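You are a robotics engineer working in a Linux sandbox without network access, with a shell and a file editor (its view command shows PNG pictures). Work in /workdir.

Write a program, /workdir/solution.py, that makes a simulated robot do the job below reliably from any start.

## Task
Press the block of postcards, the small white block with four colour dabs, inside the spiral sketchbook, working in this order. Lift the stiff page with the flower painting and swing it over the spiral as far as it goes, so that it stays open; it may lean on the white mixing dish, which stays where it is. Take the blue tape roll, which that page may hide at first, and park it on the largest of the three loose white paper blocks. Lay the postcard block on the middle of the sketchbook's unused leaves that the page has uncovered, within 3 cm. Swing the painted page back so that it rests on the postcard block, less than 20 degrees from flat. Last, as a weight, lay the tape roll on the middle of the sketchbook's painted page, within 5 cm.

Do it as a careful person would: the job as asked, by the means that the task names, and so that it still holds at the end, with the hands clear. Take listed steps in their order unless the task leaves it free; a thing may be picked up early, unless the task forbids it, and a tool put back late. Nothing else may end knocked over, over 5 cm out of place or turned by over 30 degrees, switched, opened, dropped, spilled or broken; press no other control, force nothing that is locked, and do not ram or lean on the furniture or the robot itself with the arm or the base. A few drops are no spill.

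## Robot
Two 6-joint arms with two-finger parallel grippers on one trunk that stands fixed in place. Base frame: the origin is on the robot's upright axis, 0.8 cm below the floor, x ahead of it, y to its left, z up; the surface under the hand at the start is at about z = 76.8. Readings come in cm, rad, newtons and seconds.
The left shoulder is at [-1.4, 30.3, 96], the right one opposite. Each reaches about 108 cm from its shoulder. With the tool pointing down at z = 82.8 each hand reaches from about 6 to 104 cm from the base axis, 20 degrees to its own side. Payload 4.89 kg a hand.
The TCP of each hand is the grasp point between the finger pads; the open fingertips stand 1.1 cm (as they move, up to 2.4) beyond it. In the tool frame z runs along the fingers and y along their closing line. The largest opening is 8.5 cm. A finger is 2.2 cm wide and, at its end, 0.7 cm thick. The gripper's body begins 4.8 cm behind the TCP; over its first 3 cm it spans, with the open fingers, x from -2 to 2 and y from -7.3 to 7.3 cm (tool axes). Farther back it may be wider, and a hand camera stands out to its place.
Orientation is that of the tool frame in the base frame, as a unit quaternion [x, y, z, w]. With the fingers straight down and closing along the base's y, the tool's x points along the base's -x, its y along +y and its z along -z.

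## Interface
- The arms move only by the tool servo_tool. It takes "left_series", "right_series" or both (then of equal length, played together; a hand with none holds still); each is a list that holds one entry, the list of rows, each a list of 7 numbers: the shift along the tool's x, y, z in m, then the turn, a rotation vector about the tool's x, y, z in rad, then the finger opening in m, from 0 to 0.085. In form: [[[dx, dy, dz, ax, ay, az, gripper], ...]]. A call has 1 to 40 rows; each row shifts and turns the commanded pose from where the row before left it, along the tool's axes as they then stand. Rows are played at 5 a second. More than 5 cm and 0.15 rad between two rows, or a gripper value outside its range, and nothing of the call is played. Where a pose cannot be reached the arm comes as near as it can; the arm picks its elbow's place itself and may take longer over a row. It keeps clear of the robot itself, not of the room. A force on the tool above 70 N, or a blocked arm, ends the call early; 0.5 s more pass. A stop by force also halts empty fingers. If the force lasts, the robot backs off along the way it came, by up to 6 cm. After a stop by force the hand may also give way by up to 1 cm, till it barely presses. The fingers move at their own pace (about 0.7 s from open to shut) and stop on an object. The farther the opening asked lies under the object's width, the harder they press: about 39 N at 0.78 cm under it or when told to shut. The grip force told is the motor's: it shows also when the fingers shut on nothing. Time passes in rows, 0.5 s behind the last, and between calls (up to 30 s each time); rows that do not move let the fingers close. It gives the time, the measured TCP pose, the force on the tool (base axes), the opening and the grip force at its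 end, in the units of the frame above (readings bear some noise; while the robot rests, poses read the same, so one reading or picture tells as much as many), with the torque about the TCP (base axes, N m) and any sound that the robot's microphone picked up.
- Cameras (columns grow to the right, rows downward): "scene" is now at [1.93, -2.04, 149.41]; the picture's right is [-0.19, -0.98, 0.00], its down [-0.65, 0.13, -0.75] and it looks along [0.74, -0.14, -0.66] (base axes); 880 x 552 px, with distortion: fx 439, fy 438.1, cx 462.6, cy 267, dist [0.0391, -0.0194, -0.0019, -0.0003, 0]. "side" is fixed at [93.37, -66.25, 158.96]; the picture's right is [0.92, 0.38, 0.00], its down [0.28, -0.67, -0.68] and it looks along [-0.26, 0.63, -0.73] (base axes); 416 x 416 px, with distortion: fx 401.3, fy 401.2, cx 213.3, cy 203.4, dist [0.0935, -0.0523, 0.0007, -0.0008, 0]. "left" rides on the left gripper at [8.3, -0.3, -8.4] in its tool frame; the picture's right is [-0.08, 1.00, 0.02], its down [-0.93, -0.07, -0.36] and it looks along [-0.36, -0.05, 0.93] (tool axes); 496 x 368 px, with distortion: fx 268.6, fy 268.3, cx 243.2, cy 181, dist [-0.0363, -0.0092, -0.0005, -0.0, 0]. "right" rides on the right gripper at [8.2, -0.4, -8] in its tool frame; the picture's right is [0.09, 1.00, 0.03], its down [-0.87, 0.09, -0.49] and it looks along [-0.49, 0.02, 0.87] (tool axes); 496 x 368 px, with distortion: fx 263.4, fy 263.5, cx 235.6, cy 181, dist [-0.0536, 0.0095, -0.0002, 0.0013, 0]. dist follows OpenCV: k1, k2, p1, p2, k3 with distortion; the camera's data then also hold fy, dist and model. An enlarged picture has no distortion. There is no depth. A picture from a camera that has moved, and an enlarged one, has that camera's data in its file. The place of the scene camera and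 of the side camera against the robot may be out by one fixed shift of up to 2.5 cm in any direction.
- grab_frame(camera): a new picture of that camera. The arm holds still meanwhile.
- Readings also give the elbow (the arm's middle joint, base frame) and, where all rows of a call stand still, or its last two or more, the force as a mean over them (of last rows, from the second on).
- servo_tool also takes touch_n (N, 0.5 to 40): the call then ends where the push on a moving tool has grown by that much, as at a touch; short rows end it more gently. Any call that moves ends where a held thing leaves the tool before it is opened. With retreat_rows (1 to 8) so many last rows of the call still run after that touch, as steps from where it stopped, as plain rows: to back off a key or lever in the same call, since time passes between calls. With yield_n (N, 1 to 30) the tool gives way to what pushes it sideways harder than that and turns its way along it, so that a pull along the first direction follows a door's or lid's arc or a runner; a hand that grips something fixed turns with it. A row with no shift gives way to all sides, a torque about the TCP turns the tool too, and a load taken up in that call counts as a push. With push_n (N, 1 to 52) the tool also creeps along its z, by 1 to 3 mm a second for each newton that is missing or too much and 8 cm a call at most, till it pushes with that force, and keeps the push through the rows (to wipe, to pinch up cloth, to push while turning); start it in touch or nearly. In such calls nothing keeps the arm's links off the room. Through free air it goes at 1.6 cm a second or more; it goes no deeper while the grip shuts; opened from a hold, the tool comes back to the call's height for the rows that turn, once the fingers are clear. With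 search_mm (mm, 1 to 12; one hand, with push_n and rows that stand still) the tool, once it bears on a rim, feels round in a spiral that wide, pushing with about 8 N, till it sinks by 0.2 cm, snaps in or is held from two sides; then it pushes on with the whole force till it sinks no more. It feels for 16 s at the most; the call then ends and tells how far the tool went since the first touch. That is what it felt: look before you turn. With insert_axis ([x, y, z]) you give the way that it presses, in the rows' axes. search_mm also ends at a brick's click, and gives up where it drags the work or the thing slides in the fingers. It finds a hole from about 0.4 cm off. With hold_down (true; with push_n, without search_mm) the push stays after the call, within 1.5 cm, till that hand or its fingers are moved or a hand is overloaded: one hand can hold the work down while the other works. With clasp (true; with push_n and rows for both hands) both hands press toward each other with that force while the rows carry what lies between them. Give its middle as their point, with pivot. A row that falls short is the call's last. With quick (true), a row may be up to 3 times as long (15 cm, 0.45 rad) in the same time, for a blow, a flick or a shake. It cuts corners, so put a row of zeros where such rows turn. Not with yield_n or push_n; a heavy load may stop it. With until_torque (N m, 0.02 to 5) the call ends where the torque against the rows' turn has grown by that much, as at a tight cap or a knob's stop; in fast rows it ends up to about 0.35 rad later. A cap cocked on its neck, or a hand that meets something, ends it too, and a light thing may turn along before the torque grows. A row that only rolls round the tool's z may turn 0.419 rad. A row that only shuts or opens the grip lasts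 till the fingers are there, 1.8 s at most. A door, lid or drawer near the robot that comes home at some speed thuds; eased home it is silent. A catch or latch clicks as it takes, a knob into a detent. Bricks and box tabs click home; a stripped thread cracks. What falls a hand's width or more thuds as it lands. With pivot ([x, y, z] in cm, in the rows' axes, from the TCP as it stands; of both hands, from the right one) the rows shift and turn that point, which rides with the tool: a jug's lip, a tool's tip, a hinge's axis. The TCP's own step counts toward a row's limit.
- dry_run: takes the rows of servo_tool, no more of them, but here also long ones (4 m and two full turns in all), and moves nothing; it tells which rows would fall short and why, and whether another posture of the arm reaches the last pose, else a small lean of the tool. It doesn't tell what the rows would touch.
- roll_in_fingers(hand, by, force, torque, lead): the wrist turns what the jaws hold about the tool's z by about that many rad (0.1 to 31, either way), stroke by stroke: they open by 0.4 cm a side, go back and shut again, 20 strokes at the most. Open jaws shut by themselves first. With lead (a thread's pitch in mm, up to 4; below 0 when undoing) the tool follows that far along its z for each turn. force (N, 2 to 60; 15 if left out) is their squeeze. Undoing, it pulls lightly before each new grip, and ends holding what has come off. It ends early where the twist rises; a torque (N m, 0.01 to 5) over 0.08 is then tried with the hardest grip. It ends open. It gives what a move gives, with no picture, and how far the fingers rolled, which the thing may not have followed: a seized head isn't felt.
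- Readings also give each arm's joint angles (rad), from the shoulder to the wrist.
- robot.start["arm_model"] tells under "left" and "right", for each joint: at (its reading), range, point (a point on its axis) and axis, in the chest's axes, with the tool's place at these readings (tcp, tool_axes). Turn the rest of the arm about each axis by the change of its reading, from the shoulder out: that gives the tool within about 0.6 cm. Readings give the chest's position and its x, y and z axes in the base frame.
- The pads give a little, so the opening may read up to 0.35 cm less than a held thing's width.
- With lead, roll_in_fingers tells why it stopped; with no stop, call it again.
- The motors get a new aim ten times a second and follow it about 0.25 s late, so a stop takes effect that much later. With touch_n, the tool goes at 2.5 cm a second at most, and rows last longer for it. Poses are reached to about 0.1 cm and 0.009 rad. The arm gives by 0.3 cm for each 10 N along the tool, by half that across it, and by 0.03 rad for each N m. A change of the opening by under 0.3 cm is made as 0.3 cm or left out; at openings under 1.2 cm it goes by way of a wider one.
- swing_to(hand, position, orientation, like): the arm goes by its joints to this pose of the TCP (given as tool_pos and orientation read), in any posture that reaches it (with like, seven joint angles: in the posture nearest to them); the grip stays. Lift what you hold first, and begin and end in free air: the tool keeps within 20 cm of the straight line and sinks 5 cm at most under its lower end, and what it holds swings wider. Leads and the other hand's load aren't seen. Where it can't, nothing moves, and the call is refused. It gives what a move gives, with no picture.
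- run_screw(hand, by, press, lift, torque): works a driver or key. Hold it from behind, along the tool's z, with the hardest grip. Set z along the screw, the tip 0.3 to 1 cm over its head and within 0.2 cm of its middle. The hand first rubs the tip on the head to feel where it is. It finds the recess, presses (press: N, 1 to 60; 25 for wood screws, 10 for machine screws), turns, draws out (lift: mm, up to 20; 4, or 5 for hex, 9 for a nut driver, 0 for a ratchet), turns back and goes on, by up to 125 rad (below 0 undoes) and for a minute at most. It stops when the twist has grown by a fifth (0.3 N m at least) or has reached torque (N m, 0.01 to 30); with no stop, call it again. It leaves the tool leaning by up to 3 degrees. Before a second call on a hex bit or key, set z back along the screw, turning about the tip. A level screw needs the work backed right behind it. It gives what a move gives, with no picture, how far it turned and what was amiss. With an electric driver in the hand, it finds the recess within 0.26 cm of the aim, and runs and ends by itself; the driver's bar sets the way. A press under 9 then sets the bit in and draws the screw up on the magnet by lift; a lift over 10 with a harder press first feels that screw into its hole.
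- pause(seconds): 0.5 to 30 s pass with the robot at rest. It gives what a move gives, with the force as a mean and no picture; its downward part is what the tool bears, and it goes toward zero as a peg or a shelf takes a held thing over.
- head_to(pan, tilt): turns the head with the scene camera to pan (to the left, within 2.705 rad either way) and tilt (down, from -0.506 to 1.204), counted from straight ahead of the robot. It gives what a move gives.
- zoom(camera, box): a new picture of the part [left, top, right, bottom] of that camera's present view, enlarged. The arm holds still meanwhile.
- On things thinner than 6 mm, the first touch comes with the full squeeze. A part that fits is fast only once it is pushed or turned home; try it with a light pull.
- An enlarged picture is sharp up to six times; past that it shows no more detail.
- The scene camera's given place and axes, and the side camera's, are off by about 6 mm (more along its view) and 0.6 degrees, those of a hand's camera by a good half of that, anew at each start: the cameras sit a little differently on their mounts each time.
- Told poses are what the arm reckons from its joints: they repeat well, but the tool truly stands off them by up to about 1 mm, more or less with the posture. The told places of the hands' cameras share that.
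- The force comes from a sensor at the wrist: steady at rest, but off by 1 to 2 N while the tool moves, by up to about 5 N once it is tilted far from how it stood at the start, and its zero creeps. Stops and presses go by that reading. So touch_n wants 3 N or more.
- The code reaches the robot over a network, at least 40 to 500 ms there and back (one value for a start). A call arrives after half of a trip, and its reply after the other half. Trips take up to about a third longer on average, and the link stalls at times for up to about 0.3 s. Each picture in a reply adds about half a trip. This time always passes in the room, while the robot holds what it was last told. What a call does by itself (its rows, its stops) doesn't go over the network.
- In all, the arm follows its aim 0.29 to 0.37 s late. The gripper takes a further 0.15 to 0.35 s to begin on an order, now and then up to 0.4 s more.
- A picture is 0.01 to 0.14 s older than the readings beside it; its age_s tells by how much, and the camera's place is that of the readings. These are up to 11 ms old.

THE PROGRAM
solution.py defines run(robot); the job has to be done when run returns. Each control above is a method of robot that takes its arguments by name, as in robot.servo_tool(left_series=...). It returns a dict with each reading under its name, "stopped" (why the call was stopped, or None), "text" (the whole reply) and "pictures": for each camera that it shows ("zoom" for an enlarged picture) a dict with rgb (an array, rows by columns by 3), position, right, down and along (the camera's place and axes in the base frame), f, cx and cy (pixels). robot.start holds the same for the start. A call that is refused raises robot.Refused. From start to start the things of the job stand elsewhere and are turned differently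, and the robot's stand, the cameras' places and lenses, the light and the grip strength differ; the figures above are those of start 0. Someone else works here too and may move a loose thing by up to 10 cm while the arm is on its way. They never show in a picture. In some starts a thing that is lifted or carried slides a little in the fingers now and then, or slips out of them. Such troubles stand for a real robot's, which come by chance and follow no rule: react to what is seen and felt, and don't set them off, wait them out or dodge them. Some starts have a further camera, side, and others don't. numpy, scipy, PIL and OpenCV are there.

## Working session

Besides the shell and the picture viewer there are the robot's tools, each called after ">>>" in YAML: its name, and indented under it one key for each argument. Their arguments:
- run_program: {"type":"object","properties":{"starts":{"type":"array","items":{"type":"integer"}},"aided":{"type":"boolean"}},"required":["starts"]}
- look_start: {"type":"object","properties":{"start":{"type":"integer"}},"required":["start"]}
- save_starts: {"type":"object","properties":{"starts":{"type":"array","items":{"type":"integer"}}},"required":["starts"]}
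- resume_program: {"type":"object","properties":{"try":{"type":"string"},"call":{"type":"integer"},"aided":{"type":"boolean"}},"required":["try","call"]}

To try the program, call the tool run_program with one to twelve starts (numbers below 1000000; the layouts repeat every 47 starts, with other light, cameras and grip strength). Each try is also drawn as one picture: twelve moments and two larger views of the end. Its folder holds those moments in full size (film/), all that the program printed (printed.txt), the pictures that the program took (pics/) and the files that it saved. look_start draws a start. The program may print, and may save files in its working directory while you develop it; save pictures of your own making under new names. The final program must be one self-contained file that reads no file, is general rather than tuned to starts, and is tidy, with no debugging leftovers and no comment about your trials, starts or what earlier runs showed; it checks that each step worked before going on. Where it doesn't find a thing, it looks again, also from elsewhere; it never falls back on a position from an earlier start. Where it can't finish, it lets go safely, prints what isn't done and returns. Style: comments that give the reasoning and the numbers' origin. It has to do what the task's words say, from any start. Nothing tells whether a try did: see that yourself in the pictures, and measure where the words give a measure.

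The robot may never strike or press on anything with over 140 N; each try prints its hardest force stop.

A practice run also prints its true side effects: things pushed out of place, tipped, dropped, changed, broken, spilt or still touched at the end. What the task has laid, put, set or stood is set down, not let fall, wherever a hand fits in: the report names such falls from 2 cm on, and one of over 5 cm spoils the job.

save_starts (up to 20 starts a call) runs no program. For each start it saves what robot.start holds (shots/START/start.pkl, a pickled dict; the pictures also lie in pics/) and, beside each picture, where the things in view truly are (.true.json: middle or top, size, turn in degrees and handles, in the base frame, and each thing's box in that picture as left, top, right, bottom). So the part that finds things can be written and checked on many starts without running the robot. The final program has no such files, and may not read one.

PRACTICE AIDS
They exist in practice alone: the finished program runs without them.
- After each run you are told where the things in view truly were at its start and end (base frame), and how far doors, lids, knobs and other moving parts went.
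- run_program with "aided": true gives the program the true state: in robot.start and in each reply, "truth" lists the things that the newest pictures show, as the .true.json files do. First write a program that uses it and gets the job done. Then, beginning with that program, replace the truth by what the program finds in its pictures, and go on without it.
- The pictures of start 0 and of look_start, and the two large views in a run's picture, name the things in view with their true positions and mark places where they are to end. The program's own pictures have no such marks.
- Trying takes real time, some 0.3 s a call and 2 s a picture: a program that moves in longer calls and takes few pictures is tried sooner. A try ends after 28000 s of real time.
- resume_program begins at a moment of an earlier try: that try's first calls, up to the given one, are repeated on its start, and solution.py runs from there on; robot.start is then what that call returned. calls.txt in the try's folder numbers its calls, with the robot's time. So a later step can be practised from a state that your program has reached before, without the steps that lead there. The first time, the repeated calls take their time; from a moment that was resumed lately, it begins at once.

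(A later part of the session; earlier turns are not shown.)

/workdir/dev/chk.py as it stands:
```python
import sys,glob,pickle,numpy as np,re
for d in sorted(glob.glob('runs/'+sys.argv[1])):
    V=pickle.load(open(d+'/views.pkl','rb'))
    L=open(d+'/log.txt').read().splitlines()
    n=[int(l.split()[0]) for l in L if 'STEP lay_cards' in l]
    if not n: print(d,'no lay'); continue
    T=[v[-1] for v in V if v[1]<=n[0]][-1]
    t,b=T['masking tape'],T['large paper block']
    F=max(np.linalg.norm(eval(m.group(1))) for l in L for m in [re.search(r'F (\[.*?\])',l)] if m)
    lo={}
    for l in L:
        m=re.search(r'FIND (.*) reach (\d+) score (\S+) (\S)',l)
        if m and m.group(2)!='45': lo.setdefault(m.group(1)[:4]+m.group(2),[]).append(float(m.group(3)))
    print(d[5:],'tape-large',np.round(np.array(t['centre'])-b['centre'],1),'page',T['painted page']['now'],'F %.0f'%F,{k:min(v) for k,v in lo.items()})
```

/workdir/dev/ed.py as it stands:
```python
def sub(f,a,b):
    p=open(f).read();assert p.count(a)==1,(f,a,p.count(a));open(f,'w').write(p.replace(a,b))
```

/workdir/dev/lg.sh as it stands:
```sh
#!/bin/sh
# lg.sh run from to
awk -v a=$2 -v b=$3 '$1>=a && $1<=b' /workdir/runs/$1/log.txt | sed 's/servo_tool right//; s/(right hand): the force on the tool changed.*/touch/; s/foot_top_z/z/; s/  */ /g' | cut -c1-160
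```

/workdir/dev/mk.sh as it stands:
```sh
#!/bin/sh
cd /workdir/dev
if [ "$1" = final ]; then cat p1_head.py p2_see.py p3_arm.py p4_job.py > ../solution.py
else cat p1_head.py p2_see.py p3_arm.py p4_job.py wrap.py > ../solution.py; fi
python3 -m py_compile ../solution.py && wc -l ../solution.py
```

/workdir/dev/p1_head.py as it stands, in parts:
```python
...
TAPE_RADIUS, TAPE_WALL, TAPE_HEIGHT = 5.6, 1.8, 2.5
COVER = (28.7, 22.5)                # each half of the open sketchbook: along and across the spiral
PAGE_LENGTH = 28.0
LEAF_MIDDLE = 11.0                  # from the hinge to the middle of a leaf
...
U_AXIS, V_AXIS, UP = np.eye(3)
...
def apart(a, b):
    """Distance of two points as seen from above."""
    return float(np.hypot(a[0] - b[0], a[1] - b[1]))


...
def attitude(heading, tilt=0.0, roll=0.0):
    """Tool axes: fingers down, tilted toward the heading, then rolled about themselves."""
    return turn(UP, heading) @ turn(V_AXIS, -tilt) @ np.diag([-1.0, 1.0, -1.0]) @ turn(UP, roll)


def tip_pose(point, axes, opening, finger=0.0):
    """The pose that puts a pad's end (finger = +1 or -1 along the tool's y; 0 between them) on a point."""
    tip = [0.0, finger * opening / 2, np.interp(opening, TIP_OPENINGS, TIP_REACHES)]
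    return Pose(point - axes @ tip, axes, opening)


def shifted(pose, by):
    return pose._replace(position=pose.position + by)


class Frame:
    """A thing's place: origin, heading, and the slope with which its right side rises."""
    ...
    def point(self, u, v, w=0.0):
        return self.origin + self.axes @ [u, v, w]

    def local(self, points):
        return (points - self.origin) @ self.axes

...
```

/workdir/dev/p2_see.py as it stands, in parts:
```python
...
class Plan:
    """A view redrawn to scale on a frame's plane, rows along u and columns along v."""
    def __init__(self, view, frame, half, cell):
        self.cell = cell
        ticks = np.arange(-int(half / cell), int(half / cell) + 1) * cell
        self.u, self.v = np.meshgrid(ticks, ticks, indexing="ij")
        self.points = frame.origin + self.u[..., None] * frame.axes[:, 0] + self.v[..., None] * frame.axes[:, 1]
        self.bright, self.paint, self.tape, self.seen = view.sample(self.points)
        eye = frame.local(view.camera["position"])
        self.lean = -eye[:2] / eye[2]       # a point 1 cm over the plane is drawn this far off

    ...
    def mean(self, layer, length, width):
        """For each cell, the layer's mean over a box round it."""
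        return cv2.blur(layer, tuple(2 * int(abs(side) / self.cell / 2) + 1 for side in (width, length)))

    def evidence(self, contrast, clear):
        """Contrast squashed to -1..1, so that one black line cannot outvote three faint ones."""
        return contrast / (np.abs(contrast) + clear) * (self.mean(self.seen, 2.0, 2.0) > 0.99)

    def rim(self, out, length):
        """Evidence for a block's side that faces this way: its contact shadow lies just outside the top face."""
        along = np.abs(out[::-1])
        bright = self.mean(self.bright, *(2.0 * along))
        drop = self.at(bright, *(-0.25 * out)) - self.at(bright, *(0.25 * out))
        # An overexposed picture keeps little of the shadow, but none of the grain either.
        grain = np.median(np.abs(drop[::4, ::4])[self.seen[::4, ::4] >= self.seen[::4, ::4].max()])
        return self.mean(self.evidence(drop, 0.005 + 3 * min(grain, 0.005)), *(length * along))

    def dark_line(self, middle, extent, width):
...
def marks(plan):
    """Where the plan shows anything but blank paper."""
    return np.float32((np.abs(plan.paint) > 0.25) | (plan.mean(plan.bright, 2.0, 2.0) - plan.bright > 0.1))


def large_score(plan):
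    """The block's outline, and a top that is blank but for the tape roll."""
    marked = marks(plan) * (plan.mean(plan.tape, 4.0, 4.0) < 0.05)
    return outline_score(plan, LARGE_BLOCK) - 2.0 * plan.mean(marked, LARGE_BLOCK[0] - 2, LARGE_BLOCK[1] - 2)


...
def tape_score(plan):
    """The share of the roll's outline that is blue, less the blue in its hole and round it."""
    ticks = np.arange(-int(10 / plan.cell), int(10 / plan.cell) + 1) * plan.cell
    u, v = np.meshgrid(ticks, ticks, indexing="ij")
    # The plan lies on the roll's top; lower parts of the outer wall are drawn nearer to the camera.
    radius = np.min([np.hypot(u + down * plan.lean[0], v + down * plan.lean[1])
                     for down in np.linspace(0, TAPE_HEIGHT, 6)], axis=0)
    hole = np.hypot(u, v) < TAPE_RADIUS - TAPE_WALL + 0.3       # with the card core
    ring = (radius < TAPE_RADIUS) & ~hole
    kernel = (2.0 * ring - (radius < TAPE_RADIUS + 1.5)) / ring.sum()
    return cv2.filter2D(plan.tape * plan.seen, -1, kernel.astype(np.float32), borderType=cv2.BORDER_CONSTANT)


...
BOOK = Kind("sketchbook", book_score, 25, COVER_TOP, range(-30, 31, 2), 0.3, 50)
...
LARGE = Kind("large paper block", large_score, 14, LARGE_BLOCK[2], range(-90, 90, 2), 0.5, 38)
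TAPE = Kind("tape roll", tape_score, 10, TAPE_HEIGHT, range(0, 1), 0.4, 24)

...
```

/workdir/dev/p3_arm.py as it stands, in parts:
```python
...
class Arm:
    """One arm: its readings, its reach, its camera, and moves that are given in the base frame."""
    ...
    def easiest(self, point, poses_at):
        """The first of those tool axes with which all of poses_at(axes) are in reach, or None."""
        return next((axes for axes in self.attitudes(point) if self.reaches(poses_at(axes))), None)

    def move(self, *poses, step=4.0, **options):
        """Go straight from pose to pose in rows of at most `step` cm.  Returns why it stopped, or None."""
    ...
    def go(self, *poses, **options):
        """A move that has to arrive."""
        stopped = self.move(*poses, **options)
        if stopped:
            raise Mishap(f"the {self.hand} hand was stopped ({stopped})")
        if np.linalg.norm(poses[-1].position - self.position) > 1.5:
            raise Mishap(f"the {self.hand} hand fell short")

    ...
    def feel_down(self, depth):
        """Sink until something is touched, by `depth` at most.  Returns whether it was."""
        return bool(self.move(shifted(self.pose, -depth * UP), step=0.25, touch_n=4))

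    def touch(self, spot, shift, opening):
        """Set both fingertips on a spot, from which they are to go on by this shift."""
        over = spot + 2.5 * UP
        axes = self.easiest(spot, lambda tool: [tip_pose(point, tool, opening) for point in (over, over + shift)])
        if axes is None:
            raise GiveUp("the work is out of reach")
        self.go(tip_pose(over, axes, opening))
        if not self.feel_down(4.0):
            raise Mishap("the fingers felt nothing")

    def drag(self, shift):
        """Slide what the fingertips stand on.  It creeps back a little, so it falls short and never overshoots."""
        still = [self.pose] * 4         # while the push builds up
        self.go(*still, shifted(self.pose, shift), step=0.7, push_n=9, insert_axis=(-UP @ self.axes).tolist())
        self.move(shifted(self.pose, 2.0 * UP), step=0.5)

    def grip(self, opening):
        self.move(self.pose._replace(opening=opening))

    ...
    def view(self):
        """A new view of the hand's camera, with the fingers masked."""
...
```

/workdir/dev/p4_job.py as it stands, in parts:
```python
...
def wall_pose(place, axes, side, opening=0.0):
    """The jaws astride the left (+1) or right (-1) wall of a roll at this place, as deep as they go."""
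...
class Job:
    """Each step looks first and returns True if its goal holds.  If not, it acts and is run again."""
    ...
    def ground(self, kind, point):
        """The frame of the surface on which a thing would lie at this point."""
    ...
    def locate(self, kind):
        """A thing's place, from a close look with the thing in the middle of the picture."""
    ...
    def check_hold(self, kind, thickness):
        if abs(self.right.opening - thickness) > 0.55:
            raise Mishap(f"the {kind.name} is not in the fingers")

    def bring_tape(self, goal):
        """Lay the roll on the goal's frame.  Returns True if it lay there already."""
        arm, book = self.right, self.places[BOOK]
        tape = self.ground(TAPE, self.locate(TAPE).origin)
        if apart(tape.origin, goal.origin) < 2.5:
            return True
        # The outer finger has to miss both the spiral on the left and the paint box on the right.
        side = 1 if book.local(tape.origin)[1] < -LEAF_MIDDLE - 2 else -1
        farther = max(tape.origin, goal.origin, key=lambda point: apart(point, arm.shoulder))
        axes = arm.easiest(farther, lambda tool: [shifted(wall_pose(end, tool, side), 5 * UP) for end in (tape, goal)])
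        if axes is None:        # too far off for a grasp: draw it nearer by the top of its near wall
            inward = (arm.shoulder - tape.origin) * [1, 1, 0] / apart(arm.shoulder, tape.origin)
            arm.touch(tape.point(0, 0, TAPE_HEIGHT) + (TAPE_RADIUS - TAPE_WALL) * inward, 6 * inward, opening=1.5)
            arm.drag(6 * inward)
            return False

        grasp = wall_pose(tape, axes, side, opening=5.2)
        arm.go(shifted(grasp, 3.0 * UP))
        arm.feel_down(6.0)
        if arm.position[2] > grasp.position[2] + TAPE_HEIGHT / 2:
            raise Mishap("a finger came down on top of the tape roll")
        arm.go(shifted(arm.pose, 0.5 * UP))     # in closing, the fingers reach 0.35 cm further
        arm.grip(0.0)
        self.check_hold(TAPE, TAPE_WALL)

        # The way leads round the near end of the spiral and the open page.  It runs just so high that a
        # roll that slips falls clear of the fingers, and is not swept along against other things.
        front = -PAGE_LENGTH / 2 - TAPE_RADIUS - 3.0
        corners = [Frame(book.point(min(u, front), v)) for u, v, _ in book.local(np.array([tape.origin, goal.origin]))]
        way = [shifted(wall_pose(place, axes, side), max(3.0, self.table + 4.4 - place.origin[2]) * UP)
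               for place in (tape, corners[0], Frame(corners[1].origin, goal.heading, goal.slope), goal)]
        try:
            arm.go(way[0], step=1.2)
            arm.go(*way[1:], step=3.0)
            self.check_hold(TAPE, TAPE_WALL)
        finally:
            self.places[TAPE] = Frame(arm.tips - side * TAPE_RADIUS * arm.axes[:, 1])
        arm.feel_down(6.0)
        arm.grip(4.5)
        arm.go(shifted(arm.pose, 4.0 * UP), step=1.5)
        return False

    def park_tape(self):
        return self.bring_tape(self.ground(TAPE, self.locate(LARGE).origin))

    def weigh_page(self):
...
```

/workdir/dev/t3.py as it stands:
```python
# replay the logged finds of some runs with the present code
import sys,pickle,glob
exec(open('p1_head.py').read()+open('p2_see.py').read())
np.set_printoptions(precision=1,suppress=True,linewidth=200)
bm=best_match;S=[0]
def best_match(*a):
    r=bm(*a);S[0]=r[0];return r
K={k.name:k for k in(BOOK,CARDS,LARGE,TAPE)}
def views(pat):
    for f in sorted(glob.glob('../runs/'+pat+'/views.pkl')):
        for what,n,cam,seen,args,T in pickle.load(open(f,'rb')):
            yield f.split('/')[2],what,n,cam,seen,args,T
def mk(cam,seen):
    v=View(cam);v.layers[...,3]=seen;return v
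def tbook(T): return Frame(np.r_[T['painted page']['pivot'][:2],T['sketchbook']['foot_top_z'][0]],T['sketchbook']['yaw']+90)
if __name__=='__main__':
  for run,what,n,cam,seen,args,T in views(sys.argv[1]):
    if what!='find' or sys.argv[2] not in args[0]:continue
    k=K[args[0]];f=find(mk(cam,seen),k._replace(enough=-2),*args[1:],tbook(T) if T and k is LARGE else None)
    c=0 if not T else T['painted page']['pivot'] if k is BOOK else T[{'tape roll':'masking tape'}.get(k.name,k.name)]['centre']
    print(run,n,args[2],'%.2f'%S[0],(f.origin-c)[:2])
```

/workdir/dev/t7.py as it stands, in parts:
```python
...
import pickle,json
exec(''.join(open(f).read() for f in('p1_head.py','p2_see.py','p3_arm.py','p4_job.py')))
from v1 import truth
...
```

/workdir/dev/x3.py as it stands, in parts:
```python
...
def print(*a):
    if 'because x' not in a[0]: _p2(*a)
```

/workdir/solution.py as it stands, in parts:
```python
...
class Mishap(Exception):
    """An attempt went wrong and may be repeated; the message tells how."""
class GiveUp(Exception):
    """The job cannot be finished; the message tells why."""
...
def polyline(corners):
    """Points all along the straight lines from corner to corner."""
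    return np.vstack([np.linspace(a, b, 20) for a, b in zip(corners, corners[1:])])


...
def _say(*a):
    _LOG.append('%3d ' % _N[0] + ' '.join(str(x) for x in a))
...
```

```bash
cd /workdir; dev/lg.sh 033_start15 197 200 | cut -c1-120; dev/lg.sh 033_start43 234 237| cut -c1-120; dev/lg.sh 033_start38 228 232| cut -c1-120; dev/lg.sh 033_start15 56 61 | cut -c1-120; dev/lg.sh 033_start40 45 48 | cut -c1-120; for s in 15 38 40 43; do grep 'FIND large' runs/033_start$s/log.txt | sed -E 's/.*score (\S+).*/\1/' | tr '\n' ' '; echo; done; cd dev; cat > t9.py <<'E'
from t3 import *
I=[]
for run,what,n,cam,seen,args,T in views('033*'):
    s=run[9:]
    if what=='find' and ((s,n) in (('15',198),('43',235),('38',230),('15',57)) or s=='40' and 60<n<75 and 'large' in args[0] and args[2]==13):
        im=cv2.resize(cam['rgb'],(400,297));cv2.putText(im,f'{s} {n}',(5,20),0,.6,(255,0,0),2);I.append(im)
I=(I+I)[:6];cv2.imwrite('m1.png',np.vstack([np.hstack(I[:3]),np.hstack(I[3:])])[...,::-1])
E
python3 t9.py
```

```text
197 t 445.0 [82.14, -12.49, 90.35] F [-0.4, -0.5, -1.3] op 8.48 {} 
198 FIND tape roll reach 13 score 0.43 [ 81.7 -14. 75.9] err [ 1. -0.5] 0.0
199 t 447.3 [82.81, -18.62, 81.63] F [-1.1, 0.1, -1.3] op 5.29 {} 
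200 t 448.9 [82.82, -18.62, 81.54] F [0.2, -0.1, 0.2] op 5.29 {'touch_n': 4} in row 4 touch
200 SAYS Once more, because a finger came down on top of the tape roll.
234 t 485.2 [78.11, -16.74, 89.97] F [-0.2, -0.4, 0.2] op 8.52 {} 
235 FIND tape roll reach 13 score 0.67 [ 77.5 -16.2 75.1] err [ 0.7 -0.2] -0.0
236 t 487.1 [78.51, -20.74, 80.8] F [1.0, -0.2, 0.6] op 5.24 {} 
237 t 488.4 [78.52, -20.77, 80.68] F [1.3, 0.0, 1.7] op 5.24 {'touch_n': 4} in row 3 touch
237 SAYS Once more, because a finger came down on top of the tape roll.
228 FIND sketchbook reach 13 score 0.53 [91.8 -0.5 75.9] err [-0.8 0.2] -0.3
228 ANGLE 7.5 true 8.8
229 t 505.8 [78.11, -10.08, 90.54] F [-0.1, 0.7, 0.8] op 8.53 {} 
230 FIND tape roll reach 13 score 0.61 [ 77. -11.2 75.9] err [0.4 0. ] -0.0
231 t 507.9 [78.24, -15.67, 81.78] F [-0.8, 2.3, 2.2] op 5.2 {} 
232 t 509.3 [78.26, -15.75, 81.77] F [-0.1, 1.4, 2.0] op 5.25 {'touch_n': 4} in row 3 touch
232 SAYS Once more, because a finger came down on top of the tape roll.
 56 t 144.1 [72.39, -3.07, 90.39] F [-0.5, 0.4, -0.7] op 8.48 {} 
 57 FIND tape roll reach 13 score 0.76 [71.3 -5.2 75.9] err [ 0. -0.2] 0.0
 58 t 146.0 [71.37, -9.98, 81.43] F [-0.2, 0.4, -0.3] op 5.15 {} 
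 58 masking tape moved [-6.8 -0.9 0. ] to [64.5, -5.9, 77.1] {'yaw': -149.0, 'tilt': 0, 'z': [75.9, 78.4]}
 59 t 150.1 [71.36, -10.0, 77.93] F [-0.1, -0.1, 0.4] op 5.15 {'touch_n': 4} in row 17 touch
 60 t 151.2 [71.38, -9.97, 78.47] F [-0.2, 0.6, -0.5] op 5.15 {} 
 61 t 153.0 [71.37, -9.97, 78.46] F [-0.3, 0.2, -0.6] op 0.0 {} 
 61 SAYS Once more, because the tape roll is not in the fingers.
 45 t 111.6 [82.67, -8.6, 90.99] F [0.7, -0.1, 0.4] op 8.47 {} 
 46 FIND tape roll reach 13 score 0.78 [81.8 -8.4 76. ] err [ 0.7 -0.2] -0.0
 47 t 113.1 [81.73, -3.69, 81.46] F [0.6, -0.4, 0.4] op 5.22 {} 
 47 masking tape moved [-3.8 5.1 -0.4] to [77.3, -3.1, 77.3] {'yaw': -102.0, 'tilt': 0, 'z': [76.0, 78.5]}
 48 t 115.0 [81.8, -3.74, 80.54] F [0.3, -0.6, 1.5] op 5.22 {'touch_n': 4} in row 7 touch
 48 masking tape moved [-1.2 2. 0. ] to [76.1, -1.1, 77.3] {'yaw': -102.0, 'tilt': 0, 'z': [76.0, 78.5]}
 48 SAYS Once more, because a finger came down on top of the tape roll.
0.85 0.87 0.88 0.89 0.89 0.89 0.89 0.89 0.68 0.72 
0.94 0.92 0.91 0.92 0.92 0.92 0.92 0.92 0.89 
0.89 0.91 0.91 0.90 0.90 0.90 0.90 0.60 0.39 0.51 0.39 0.44 0.42 0.36 0.66 0.39 0.43 
0.97 0.97 0.96 0.96 0.96 0.96 0.96 0.59 0.95 
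```

View /workdir/dev/m1.png

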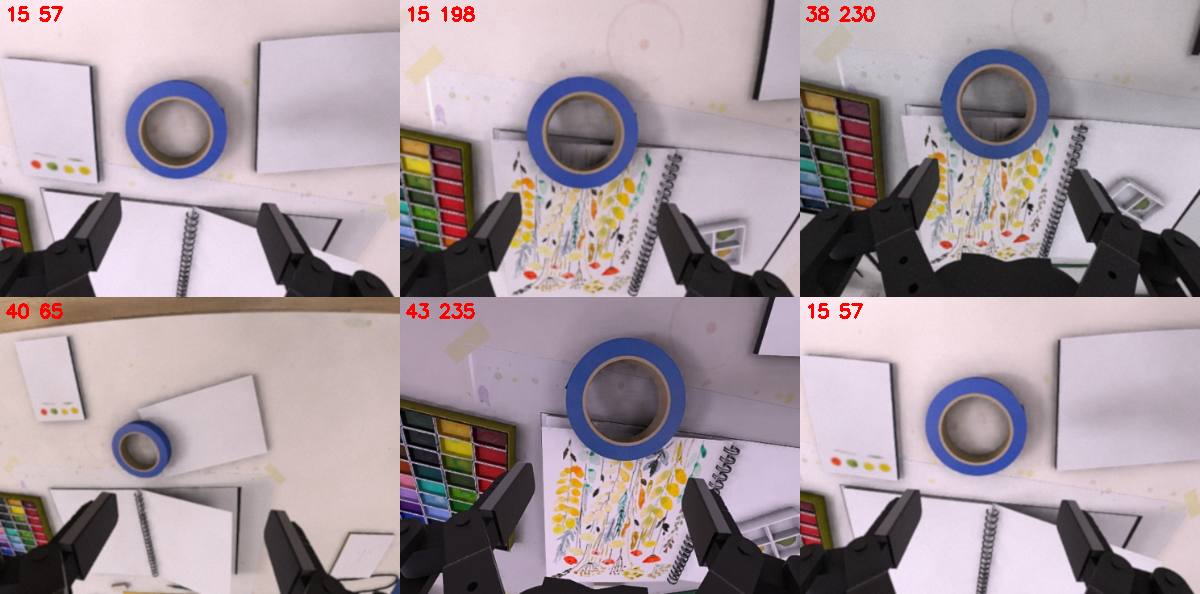

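```bash
cd /workdir/dev; python3 - <<'E'
from ed import sub
sub('p2_see.py', '''        return self.mean(self.evidence(drop, 0.005 + 3 * min(grain, 0.005)), *(length * along))
''', '''        evidence = self.evidence(drop, 0.005 + 3 * min(grain, 0.005))
        evidence[self.by_tape] = 0.4        # the roll may hide the rim: half the benefit of the doubt
        return self.mean(evidence, *(length * along))
''')
sub('p2_see.py', '''        eye = frame.local(view.camera["position"])
''', '''        self.by_tape = self.mean(self.tape * self.seen, 4.0, 4.0) > 0.05
        eye = frame.local(view.camera["position"])
''')
sub('p2_see.py', "    marked = marks(plan) * (plan.mean(plan.tape, 4.0, 4.0) < 0.05)\n", "    marked = marks(plan) * ~plan.by_tape\n")
sub('p4_job.py', '''        return self.bring_tape(self.ground(TAPE, self.locate(LARGE).origin))
''', '''        if not self.bring_tape(self.ground(TAPE, self.places[LARGE].origin)):
            return False
        return apart(self.locate(LARGE).origin, self.places[TAPE].origin) < 3.0     # the block is still under it
''')
sub('p4_job.py', '''        # The outer finger has to miss both the spiral on the left and the paint box on the right.
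        side = 1 if book.local(tape.origin)[1] < -LEAF_MIDDLE - 2 else -1
''', '''        u, v, _ = book.local(tape.origin)
        if self.angle < 90 and -TAPE_RADIUS < u + PAGE_LENGTH / 2 < 1.5 and -COVER[1] < v < 0:
            self.pull_tape_flat(Frame(book.point(u, v), book.heading))
            return False
        # The outer finger has to miss both the spiral on the left and the paint box on the right.
        side = 1 if v < -LEAF_MIDDLE - 2 else -1
''')
sub('p4_job.py', '''        if axes is None:        # too far off for a grasp: draw it nearer by the top of its near wall
            inward = (arm.shoulder - tape.origin) * [1, 1, 0] / apart(arm.shoulder, tape.origin)
            arm.touch(tape.point(0, 0, TAPE_HEIGHT) + (TAPE_RADIUS - TAPE_WALL) * inward, 6 * inward, opening=1.5)
            arm.drag(6 * inward)
            return False

        grasp = wall_pose(tape, axes, side, opening=5.2)
''', '''        if axes is None:
            self.draw_tape_nearer(tape)
        else:
            self.grasp_tape(tape, axes, side)
            self.carry_tape(tape, goal, axes, side)
        return False

    def pull_tape_flat(self, tape):
        """Hook into the hole of a roll that leans on the shut page's edge, and pull it onto the table."""
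        arm = self.right
        arm.go(tip_pose(tape.point(-2.0, 0, 7.0), attitude(tape.heading), 1.5))
        arm.feel_down(6.2)
        arm.go(shifted(arm.pose, -7.0 * tape.axes[:, 0]), step=0.5, touch_n=8)

    def draw_tape_nearer(self, tape):
        """Slide a roll that is too far off for a grasp 6 cm nearer, by the top of its near wall."""
        arm = self.right
        inward = (arm.shoulder - tape.origin) * [1, 1, 0] / apart(arm.shoulder, tape.origin)
        arm.touch(tape.point(0, 0, TAPE_HEIGHT) + (TAPE_RADIUS - TAPE_WALL) * inward, 6 * inward, opening=1.5)
        arm.drag(6 * inward)

    def grasp_tape(self, tape, axes, side):
        arm = self.right
        grasp = wall_pose(tape, axes, side, opening=5.2)
''')
sub('p4_job.py', '''        self.check_hold(TAPE, TAPE_WALL)

        # The way leads''', '''        self.check_hold(TAPE, TAPE_WALL)

    def carry_tape(self, tape, goal, axes, side):
        arm, book = self.right, self.places[BOOK]
        # The way leads''')
sub('p4_job.py', '''        arm.go(shifted(arm.pose, 4.0 * UP), step=1.5)
        return False
''', '''        arm.go(shifted(arm.pose, 4.0 * UP), step=1.5)
''')
E
cat > t11.py <<'E'
from t3 import *
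from multiprocessing import Pool
cv2.setNumThreads(1)
def both(v,kind,T,name,o,reach):
    c=np.array(T[name]['centre']);book=tbook(T);bt=bf=-1
    for h in kind.headings:
        fr=Frame(o+kind.top*UP,h);p=Plan(v,fr,reach+kind.radius,.25);s=kind.score(p)
        s[np.hypot(p.u,p.v)>reach]=-1
        if kind is LARGE:q=book.local(p.points);s[(q[...,0]>-18.35)&(abs(q[...,1])<28.5)]=-1
        d=np.linalg.norm(p.points[...,:2]-c[:2],axis=2)
        bt=max(bt,s[d<5.5].max(initial=-1));bf=max(bf,s[d>(12 if kind is TAPE else 8)].max())
    return round(float(bt),2),round(float(bf),2)
def f(a):
    run,what,n,cam,seen,args,T=a;v=mk(cam,seen)
    return run[9:],n,both(v,LARGE,T,'large paper block',args[1],args[2]),both(v,TAPE,T,'masking tape',args[1],45)
J=[a for a in views('027*') if a[1]=='find' and 'large' in a[5][0]]
K2=[a for a in views('033_start40') if a[1]=='find' and 'large' in a[5][0] and a[2]>60]
with Pool(4) as p:R=p.map(f,J);R2=p.map(f,K2)
print('large true min',sorted(r[2][0] for r in R)[:5],'false max',sorted(r[2][1] for r in R)[-5:],'tape false max',sorted(r[3][1] for r in R+R2)[-5:]);print([r[2] for r in R2])
E
timeout 560 python3 t11.py
```

```text
large true min [0.52, 0.56, 0.61, 0.64, 0.67] false max [0.37, 0.37, 0.39, 0.4, 0.4] tape false max [0.11, 0.17, 0.19, 0.21, 0.25]
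[(0.66, 0.26), (0.61, 0.32), (0.59, 0.39), (0.58, 0.33), (0.59, 0.43), (0.0, 0.43), (-1.0, 0.37), (0.62, 0.33), (0.59, 0.3), (0.6, 0.45)]
```

```bash
cd /workdir/dev; python3 - <<'E'
from ed import sub
sub('p2_see.py', "TAPE_HEIGHT, range(0, 1), 0.4, 24)", "TAPE_HEIGHT, range(0, 1), 0.33, 24)")
sub('p3_arm.py', '''    def touch(self, spot, shift, opening):
        """Set both fingertips on a spot, from which they are to go on by this shift."""
        over = spot + 2.5 * UP
        axes = self.easiest(spot, lambda tool: [tip_pose(point, tool, opening) for point in (over, over + shift)])
        if axes is None:
            raise GiveUp("the work is out of reach")
        self.go(tip_pose(over, axes, opening))
''', '''    def hover(self, point, shift, opening):
        """Bring the fingertips to a point, from which they are to go on by this shift."""
        axes = self.easiest(point, lambda tool: [tip_pose(end, tool, opening) for end in (point, point + shift)])
        if axes is None:
            raise GiveUp("the work is out of reach")
        self.go(tip_pose(point, axes, opening))

    def touch(self, spot, shift, opening):
        """Set both fingertips on a spot, ready to drag it by this shift."""
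        self.hover(spot + 2.5 * UP, shift, opening)
''')
sub('p4_job.py', '''        arm = self.right
        arm.go(tip_pose(tape.point(-2.0, 0, 7.0), attitude(tape.heading), 1.5))
        arm.feel_down(6.2)
        arm.go(shifted(arm.pose, -7.0 * tape.axes[:, 0]), step=0.5, touch_n=8)
''', '''        arm, pull = self.right, -7.0 * tape.axes[:, 0]
        # 2 cm before the roll's middle, the fingers pass between its near wall and the page.
        arm.hover(tape.point(-2.0, 0, 7.0), pull, opening=1.5)
        arm.feel_down(6.2)
        arm.go(shifted(arm.pose, pull), step=0.5, touch_n=8)
''')
E
cat > x3.py <<'E'

# fault injection: the tape is dropped on the large block's rim and on the page's edge
_go, _ct = Arm.go, Job.carry_tape
_rng = np.random.default_rng(); _J = {}; _left = {True: [10, 5], False: [-18.5, -16.5, -15, -13.7]}
def _c(self, tape, goal, axes, side):
    _J.update(job=self, off=tape.origin - self.right.position, goal=goal); _ct(self, tape, goal, axes, side)
def _g(self, *poses, **o):
    if o.get('step') == 3.0:
        job = _J['job']; todo = _left[job.angle > 90]
        if todo:
            P = polyline([self.position] + [p.position for p in poses]); C = P + _J['off']; at = todo.pop(0) + _rng.uniform(-.6, .6)
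            i = np.argmax(np.linalg.norm((C - _J['goal'].origin)[:, :2], axis=1) < at) if job.angle > 90 else 40 + np.argmax(job.places[BOOK].local(C[40:])[:, 0] > at)
            _go(self, *poses[:i // 20], poses[i // 20]._replace(position=P[i]), **o)
            _say('INJECT'); self.grip(4.0); self.move(shifted(self.pose, 3 * UP)); self.grip(0.0)
            raise Mishap('x')
    _go(self, *poses, **o)
Arm.go, Job.carry_tape = _g, _c
_p2 = print
def print(*a):
    if 'because x' not in a[0]: _p2(*a)
E
./mk.sh; sed -i '/def achieve/,+1s/range(10)/range(16)/' ../solution.py; cat x3.py >> ../solution.py
```

```text
1029 ../solution.py
```

>>> run_program:
  starts: [15,30,40,44]
  aided: true

```text
start 15: the program ran to its end; ended at 564 s after 246 calls; force stops 0; side effects: none; picture: runs/034_start15/film.png
truly, at the start (base frame, cm): painted page middle [96.3, -12.6, 81.9], turned to 28.2 degrees (shut 0.0, open 180.0); masking tape middle [96.1, -13.2, 77.9], turned -93.0 degrees; large paper block middle [67.1, 14.5, 76.4], turned -171.0 degrees; postcard block middle [71.9, -20.4, 76.3], turned -93.0 degrees; sketchbook middle [96.3, -13.6, 76.8], turned -92.0 degrees
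truly, at the end (base frame, cm): painted page middle [96.4, -14.0, 78.2], turned to 7.6 degrees (shut 0.0, open 180.0); masking tape middle [96.6, -14.3, 79.5], turned -126.0 degrees; large paper block middle [67.2, 13.7, 76.4], turned -171.0 degrees; postcard block middle [96.1, -14.2, 77.1], turned -93.0 degrees; sketchbook middle [96.4, -13.7, 76.8], turned -92.0 degrees
truly, parts that move: painted page turns from 0 (shut) to 180 (open) degrees: 28.2 at the start, 7.6 to 158.7 on the way, 7.6 at the end; sketchbook cover turns from 0 (shut) to 180 (open) degrees: 180 at the start, 180 to 180 on the way, 180 at the end
246 The postcard block is pressed in the sketchbook, under the tape roll.

start 30: the program ran to its end; ended at 479 s after 217 calls; force stops 0; side effects: none; picture: runs/034_start30/film.png
truly, at the start (base frame, cm): painted page middle [92.7, -13.6, 82.1], turned to 28.2 degrees (shut 0.0, open 180.0); masking tape middle [92.5, -14.2, 78.1], turned -91.0 degrees; large paper block middle [63.0, -4.4, 76.5], turned 105.0 degrees; postcard block middle [64.9, -23.2, 76.4], turned -91.0 degrees; sketchbook middle [92.7, -14.7, 76.9], turned -90.0 degrees
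truly, at the end (base frame, cm): painted page middle [93.0, -14.9, 78.5], turned to 8.4 degrees (shut 0.0, open 180.0); masking tape middle [93.1, -14.5, 79.7], turned -94.0 degrees; large paper block middle [62.3, -2.9, 76.5], turned 110.0 degrees; postcard block middle [92.7, -14.5, 77.2], turned -90.0 degrees; sketchbook middle [93.0, -14.6, 76.9], turned -90.0 degrees
truly, parts that move: painted page turns from 0 (shut) to 180 (open) degrees: 28.2 at the start, 8.4 to 161.1 on the way, 8.4 at the end; sketchbook cover turns from 0 (shut) to 180 (open) degrees: 180 at the start, 180 to 180 on the way, 180 at the end
217 The postcard block is pressed in the sketchbook, under the tape roll.

start 40: the program ran to its end; ended at 372 s after 174 calls; force stops 0; side effects: none; picture: runs/034_start40/film.png
truly, at the start (base frame, cm): painted page middle [99.0, -2.5, 82.1], turned to 28.2 degrees (shut 0.0, open 180.0); masking tape middle [98.9, -3.1, 78.1], turned -83.0 degrees; large paper block middle [68.6, 18.5, 76.6], turned -158.0 degrees; postcard block middle [61.9, -11.0, 76.4], turned -83.0 degrees; sketchbook middle [99.2, -3.5, 76.9], turned -82.0 degrees
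truly, at the end (base frame, cm): painted page middle [99.2, -3.8, 78.3], turned to 7.5 degrees (shut 0.0, open 180.0); masking tape middle [82.6, -6.7, 79.0], turned -93.0 degrees; large paper block middle [68.6, 18.5, 76.6], turned -158.0 degrees; postcard block middle [98.8, -4.2, 77.2], turned -83.0 degrees; sketchbook middle [99.2, -3.5, 76.9], turned -82.0 degrees
truly, parts that move: painted page turns from 0 (shut) to 180 (open) degrees: 28.2 at the start, 7.5 to 158.6 on the way, 7.5 at the end; sketchbook cover turns from 0 (shut) to 180 (open) degrees: 180 at the start, 180 to 180 on the way, 180 at the end
173 Stopped: the tape roll is nowhere to be seen.  Not done: laying the tape roll on the page, taking the hands away.

start 44: the program ran to its end; ended at 309 s after 144 calls; force stops 0; side effects: masking tape was let fall 3 cm into its place; picture: runs/034_start44/film.png
truly, at the start (base frame, cm): painted page middle [95.9, -2.1, 82.9], turned to 28.2 degrees (shut 0.0, open 180.0); masking tape middle [95.7, -2.7, 78.9], turned -87.0 degrees; large paper block middle [59.6, 14.1, 77.3], turned -144.0 degrees; postcard block middle [57.0, -13.4, 77.2], turned -87.0 degrees; sketchbook middle [96.0, -3.1, 77.7], turned -86.0 degrees
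truly, at the end (base frame, cm): painted page middle [96.3, -3.4, 79.3], turned to 8.4 degrees (shut 0.0, open 180.0); masking tape middle [78.3, -5.6, 79.7], turned -101.0 degrees; large paper block middle [59.6, 14.1, 77.3], turned -144.0 degrees; postcard block middle [96.0, -3.1, 78.0], turned -86.0 degrees; sketchbook middle [96.3, -3.1, 77.7], turned -86.0 degrees
truly, parts that move: painted page turns from 0 (shut) to 180 (open) degrees: 28.2 at the start, 8.4 to 163.1 on the way, 8.4 at the end; sketchbook cover turns from 0 (shut) to 180 (open) degrees: 180 at the start, 180 to 180 on the way, 180 at the end
143 Stopped: the tape roll is nowhere to be seen.  Not done: laying the tape roll on the page, taking the hands away.
```

```bash
cd /workdir; for d in runs/034*; do echo $d $(grep -c INJECT $d/log.txt) tilts $(grep -A2 INJECT $d/log.txt | grep 'tape moved' | sed -E "s/.*'tilt': ([0-9]+).*/\1/"); grep -E 'sketchbook moved|large paper block moved|FIND (tape|sket).*None|ANGLE None' $d/log.txt | sed 's/  */ /g' | cut -c1-70; grep ANGLE $d/log.txt | awk '{printf "%.0f ", $3-$5}'; echo; done; python3 dev/chk.py '034*'
```

```text
runs/034_start15 6 tilts 0 0 17 20 8 8
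 53 large paper block moved [ 0.1 -0.8 0. ] to [67.2, 13.7, 76.4] {'ya
-2 1 1 1 1 -2 -2 -4 -3 -3 -3 -1 -3 -2 -1 -4 -3 -3 
runs/034_start30 6 tilts 2 0 19 23 25 8
183 large paper block moved [-0.5 1.1 0. ] to [62.4, -3.1, 76.5] {'yaw
-1 0 -0 0 -0 -2 -2 2 -3 -2 -2 -0 -2 -1 -2 
runs/034_start40 4 tilts 10 0 17 19
150 FIND tape roll reach 13 score 0.31 None 
154 FIND tape roll reach 13 score 0.15 None 
159 FIND tape roll reach 13 score 0.33 None 
163 FIND tape roll reach 13 score 0.15 None 
167 FIND tape roll reach 13 score 0.32 None 
171 FIND tape roll reach 13 score 0.17 None 
173 FIND tape roll reach 30 score 0.00 None 
-3 -0 0 1 0 -2 -2 2 -2 -1 
runs/034_start44 3 tilts 10 0 18
118 FIND tape roll reach 13 score 0.25 None 
122 FIND tape roll reach 13 score 0.19 None 
127 FIND tape roll reach 13 score 0.32 None 
131 FIND tape roll reach 13 score 0.19 None 
135 FIND tape roll reach 13 score 0.30 None 
139 FIND tape roll reach 13 score 0.18 None 
143 FIND tape roll reach 13 score 0.32 None 
-3 0 -0 0 -0 -3 -2 1 
034_start15 tape-large [-0.1  0.4  1.8] page 158.7 F 11 {'larg13': 0.73, 'sket13': 0.57, 'tape13': 0.42, 'post13': 0.78, 'post6': 0.68}
034_start30 tape-large [-0.1  0.1  1.8] page 161.1 F 10 {'larg13': 0.83, 'sket13': 0.57, 'tape13': 0.35, 'post13': 0.77, 'post6': 0.69}
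034_start40 tape-large [ 0.  -0.5  1.8] page 158.6 F 11 {'larg13': 0.79, 'sket13': 0.58, 'tape13': 0.15, 'post13': 0.76, 'post6': 0.69, 'tape25': 0.61, 'tape30': 0.0}
034_start44 tape-large [0.1 0.1 1.8] page 163.1 F 9 {'larg13': 0.8, 'sket13': 0.58, 'tape13': 0.18, 'post13': 0.81, 'post6': 0.7, 'tape25': 0.67, 'tape30': 0.45}
```

```bash
cd /workdir/dev; python3 - <<'E'
from ed import sub
sub('p2_see.py', '''    hole = np.hypot(u, v) < TAPE_RADIUS - TAPE_WALL + 0.3       # with the card core
    ring = (radius < TAPE_RADIUS) & ~hole
    kernel = (2.0 * ring - (radius < TAPE_RADIUS + 1.5)) / ring.sum()
    return cv2.filter2D(plan.tape * plan.seen, -1, kernel.astype(np.float32), borderType=cv2.BORDER_CONSTANT)
''', '''    scores = []
    for scale in (1.0, 1.06, 1.12):         # propped on something, it is nearer and looks larger
        hole = np.hypot(u, v) < scale * (TAPE_RADIUS - TAPE_WALL + 0.3)     # with the card core
        ring = (radius < scale * TAPE_RADIUS) & ~hole
        kernel = np.float32((2.0 * ring - (radius < scale * TAPE_RADIUS + 1.5)) / ring.sum())
        scores.append(cv2.filter2D(plan.tape * plan.seen, -1, kernel, borderType=cv2.BORDER_CONSTANT))
    return np.max(scores, axis=0)
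''')
E
python3 t3.py '034*' tape | awk '$3==13{print $4}' | sort -n | head -12 | tr '\n' ' '; echo; python3 t3.py '02[017]*' tape | tr -d '[]' | awk '{s=$4; e=sqrt($5*$5+$6*$6); if(e>m)m=e; t+=e; if(!lo||s<lo)lo=s} END{print "min score",lo,"max err",m,"mean",t/NR}'; sed -i 's/both(v,LARGE,T,.large paper block.,args\[1\],args\[2\])/(0,0)/' t11.py; python3 t11.py | head -1
```

```text
0.66 0.67 0.67 0.68 0.68 0.68 0.70 0.70 0.70 0.71 0.72 0.72 
min score 0.56 max err 1.17047 mean 0.361739
large true min [0, 0, 0, 0, 0] false max [0, 0, 0, 0, 0] tape false max [0.11, 0.17, 0.19, 0.21, 0.25]
```

```bash
cd /workdir/dev; python3 - <<'E'
from ed import sub
sub('p2_see.py', "TAPE_HEIGHT, range(0, 1), 0.33, 24)", "TAPE_HEIGHT, range(0, 1), 0.4, 24)")
E
./mk.sh; sed -i '/def achieve/,+1s/range(10)/range(16)/' ../solution.py; cat x3.py >> ../solution.py
```

```text
1032 ../solution.py
```

>>> run_program:
  starts: [40,44,45]
  aided: true

```text
start 40: the program ran to its end; ended at 439 s after 212 calls; force stops 0; side effects: none; picture: runs/035_start40/film.png
truly, at the start (base frame, cm): painted page middle [99.0, -2.5, 82.1], turned to 28.2 degrees (shut 0.0, open 180.0); masking tape middle [98.9, -3.1, 78.1], turned -83.0 degrees; large paper block middle [68.6, 18.5, 76.6], turned -158.0 degrees; postcard block middle [61.9, -11.0, 76.4], turned -83.0 degrees; sketchbook middle [99.2, -3.5, 76.9], turned -82.0 degrees
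truly, at the end (base frame, cm): painted page middle [99.0, -3.9, 78.3], turned to 7.6 degrees (shut 0.0, open 180.0); masking tape middle [98.9, -4.3, 79.7], turned -103.0 degrees; large paper block middle [68.6, 18.5, 76.6], turned -158.0 degrees; postcard block middle [98.6, -4.2, 77.2], turned -82.0 degrees; sketchbook middle [99.0, -3.6, 76.9], turned -82.0 degrees
truly, parts that move: painted page turns from 0 (shut) to 180 (open) degrees: 28.2 at the start, 7.6 to 158.6 on the way, 7.6 at the end; sketchbook cover turns from 0 (shut) to 180 (open) degrees: 180 at the start, 180 to 180 on the way, 180 at the end
212 The postcard block is pressed in the sketchbook, under the tape roll.

start 44: the program ran to its end; ended at 457 s after 221 calls; force stops 0; side effects: none; picture: runs/035_start44/film.png
truly, at the start (base frame, cm): painted page middle [95.9, -2.1, 82.9], turned to 28.2 degrees (shut 0.0, open 180.0); masking tape middle [95.7, -2.7, 78.9], turned -87.0 degrees; large paper block middle [59.6, 14.1, 77.3], turned -144.0 degrees; postcard block middle [57.0, -13.4, 77.2], turned -87.0 degrees; sketchbook middle [96.0, -3.1, 77.7], turned -86.0 degrees
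truly, at the end (base frame, cm): painted page middle [96.3, -3.3, 79.3], turned to 8.6 degrees (shut 0.0, open 180.0); masking tape middle [96.1, -3.0, 80.6], turned -96.0 degrees; large paper block middle [59.6, 14.1, 77.3], turned -144.0 degrees; postcard block middle [95.9, -2.9, 78.0], turned -86.0 degrees; sketchbook middle [96.3, -3.1, 77.7], turned -86.0 degrees
truly, parts that move: painted page turns from 0 (shut) to 180 (open) degrees: 28.2 at the start, 8.6 to 163.1 on the way, 8.6 at the end; sketchbook cover turns from 0 (shut) to 180 (open) degrees: 180 at the start, 180 to 180 on the way, 180 at the end
221 The postcard block is pressed in the sketchbook, under the tape roll.

start 45: the program ran to its end; ended at 473 s after 219 calls; force stops 0; side effects: none; picture: runs/035_start45/film.png
truly, at the start (base frame, cm): painted page middle [95.3, -21.0, 82.8], turned to 28.2 degrees (shut 0.0, open 180.0); masking tape middle [95.1, -21.5, 78.8], turned -95.0 degrees; large paper block middle [69.2, 9.3, 77.3], turned -162.0 degrees; postcard block middle [54.6, -20.5, 77.1], turned -95.0 degrees; sketchbook middle [95.2, -22.0, 77.6], turned -94.0 degrees
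truly, at the end (base frame, cm): painted page middle [95.3, -22.2, 79.2], turned to 8.5 degrees (shut 0.0, open 180.0); masking tape middle [95.1, -22.4, 80.5], turned -77.0 degrees; large paper block middle [69.2, 9.4, 77.3], turned -162.0 degrees; postcard block middle [94.9, -21.8, 77.9], turned -94.0 degrees; sketchbook middle [95.4, -22.0, 77.6], turned -94.0 degrees
truly, parts that move: painted page turns from 0 (shut) to 180 (open) degrees: 28.2 at the start, 8.4 to 158.6 on the way, 8.5 at the end; sketchbook cover turns from 0 (shut) to 180 (open) degrees: 180 at the start, 180 to 180 on the way, 180 at the end
219 The postcard block is pressed in the sketchbook, under the tape roll.
```

```bash
cd /workdir; dev/mk.sh; for d in runs/035*; do echo $d $(grep -c INJECT $d/log.txt) tilts $(grep -A2 INJECT $d/log.txt | grep 'tape moved' | sed -E "s/.*'tilt': ([0-9]+).*/\1/"); grep -E 'sketchbook moved|large paper block moved|FIND (tape|sket).*None|ANGLE None' $d/log.txt | sed 's/  */ /g' | cut -c1-70; done; python3 dev/chk.py '035*'
```

```text
1032 ../solution.py
runs/035_start40 6 tilts 10 0 18 18 24 8
runs/035_start44 6 tilts 10 0 18 21 26 9
runs/035_start45 6 tilts 0 0 19 21 28 8
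035_start40 tape-large [ 0.  -0.6  1.8] page 158.6 F 11 {'larg13': 0.79, 'sket13': 0.59, 'tape13': 0.68, 'post13': 0.76, 'post6': 0.69}
035_start44 tape-large [0.1 0.1 1.8] page 163.1 F 10 {'larg13': 0.8, 'sket13': 0.58, 'tape13': 0.66, 'post13': 0.82, 'post6': 0.7}
035_start45 tape-large [ 0.  -0.3  1.8] page 158.6 F 9 {'larg13': 0.84, 'sket13': 0.56, 'tape13': 0.56, 'post13': 0.84, 'post6': 0.72}
```

```bash
cd /workdir; dev/mk.sh final; awk 'length>120{print FILENAME": "FNR": "length}' solution.py; grep -nE 'truth|pickle|open\(|INJECT' solution.py; python3 -m pyflakes solution.py 2>&1 | head -3
```

```text
959 ../solution.py
python3.13: No module named pyflakes
```

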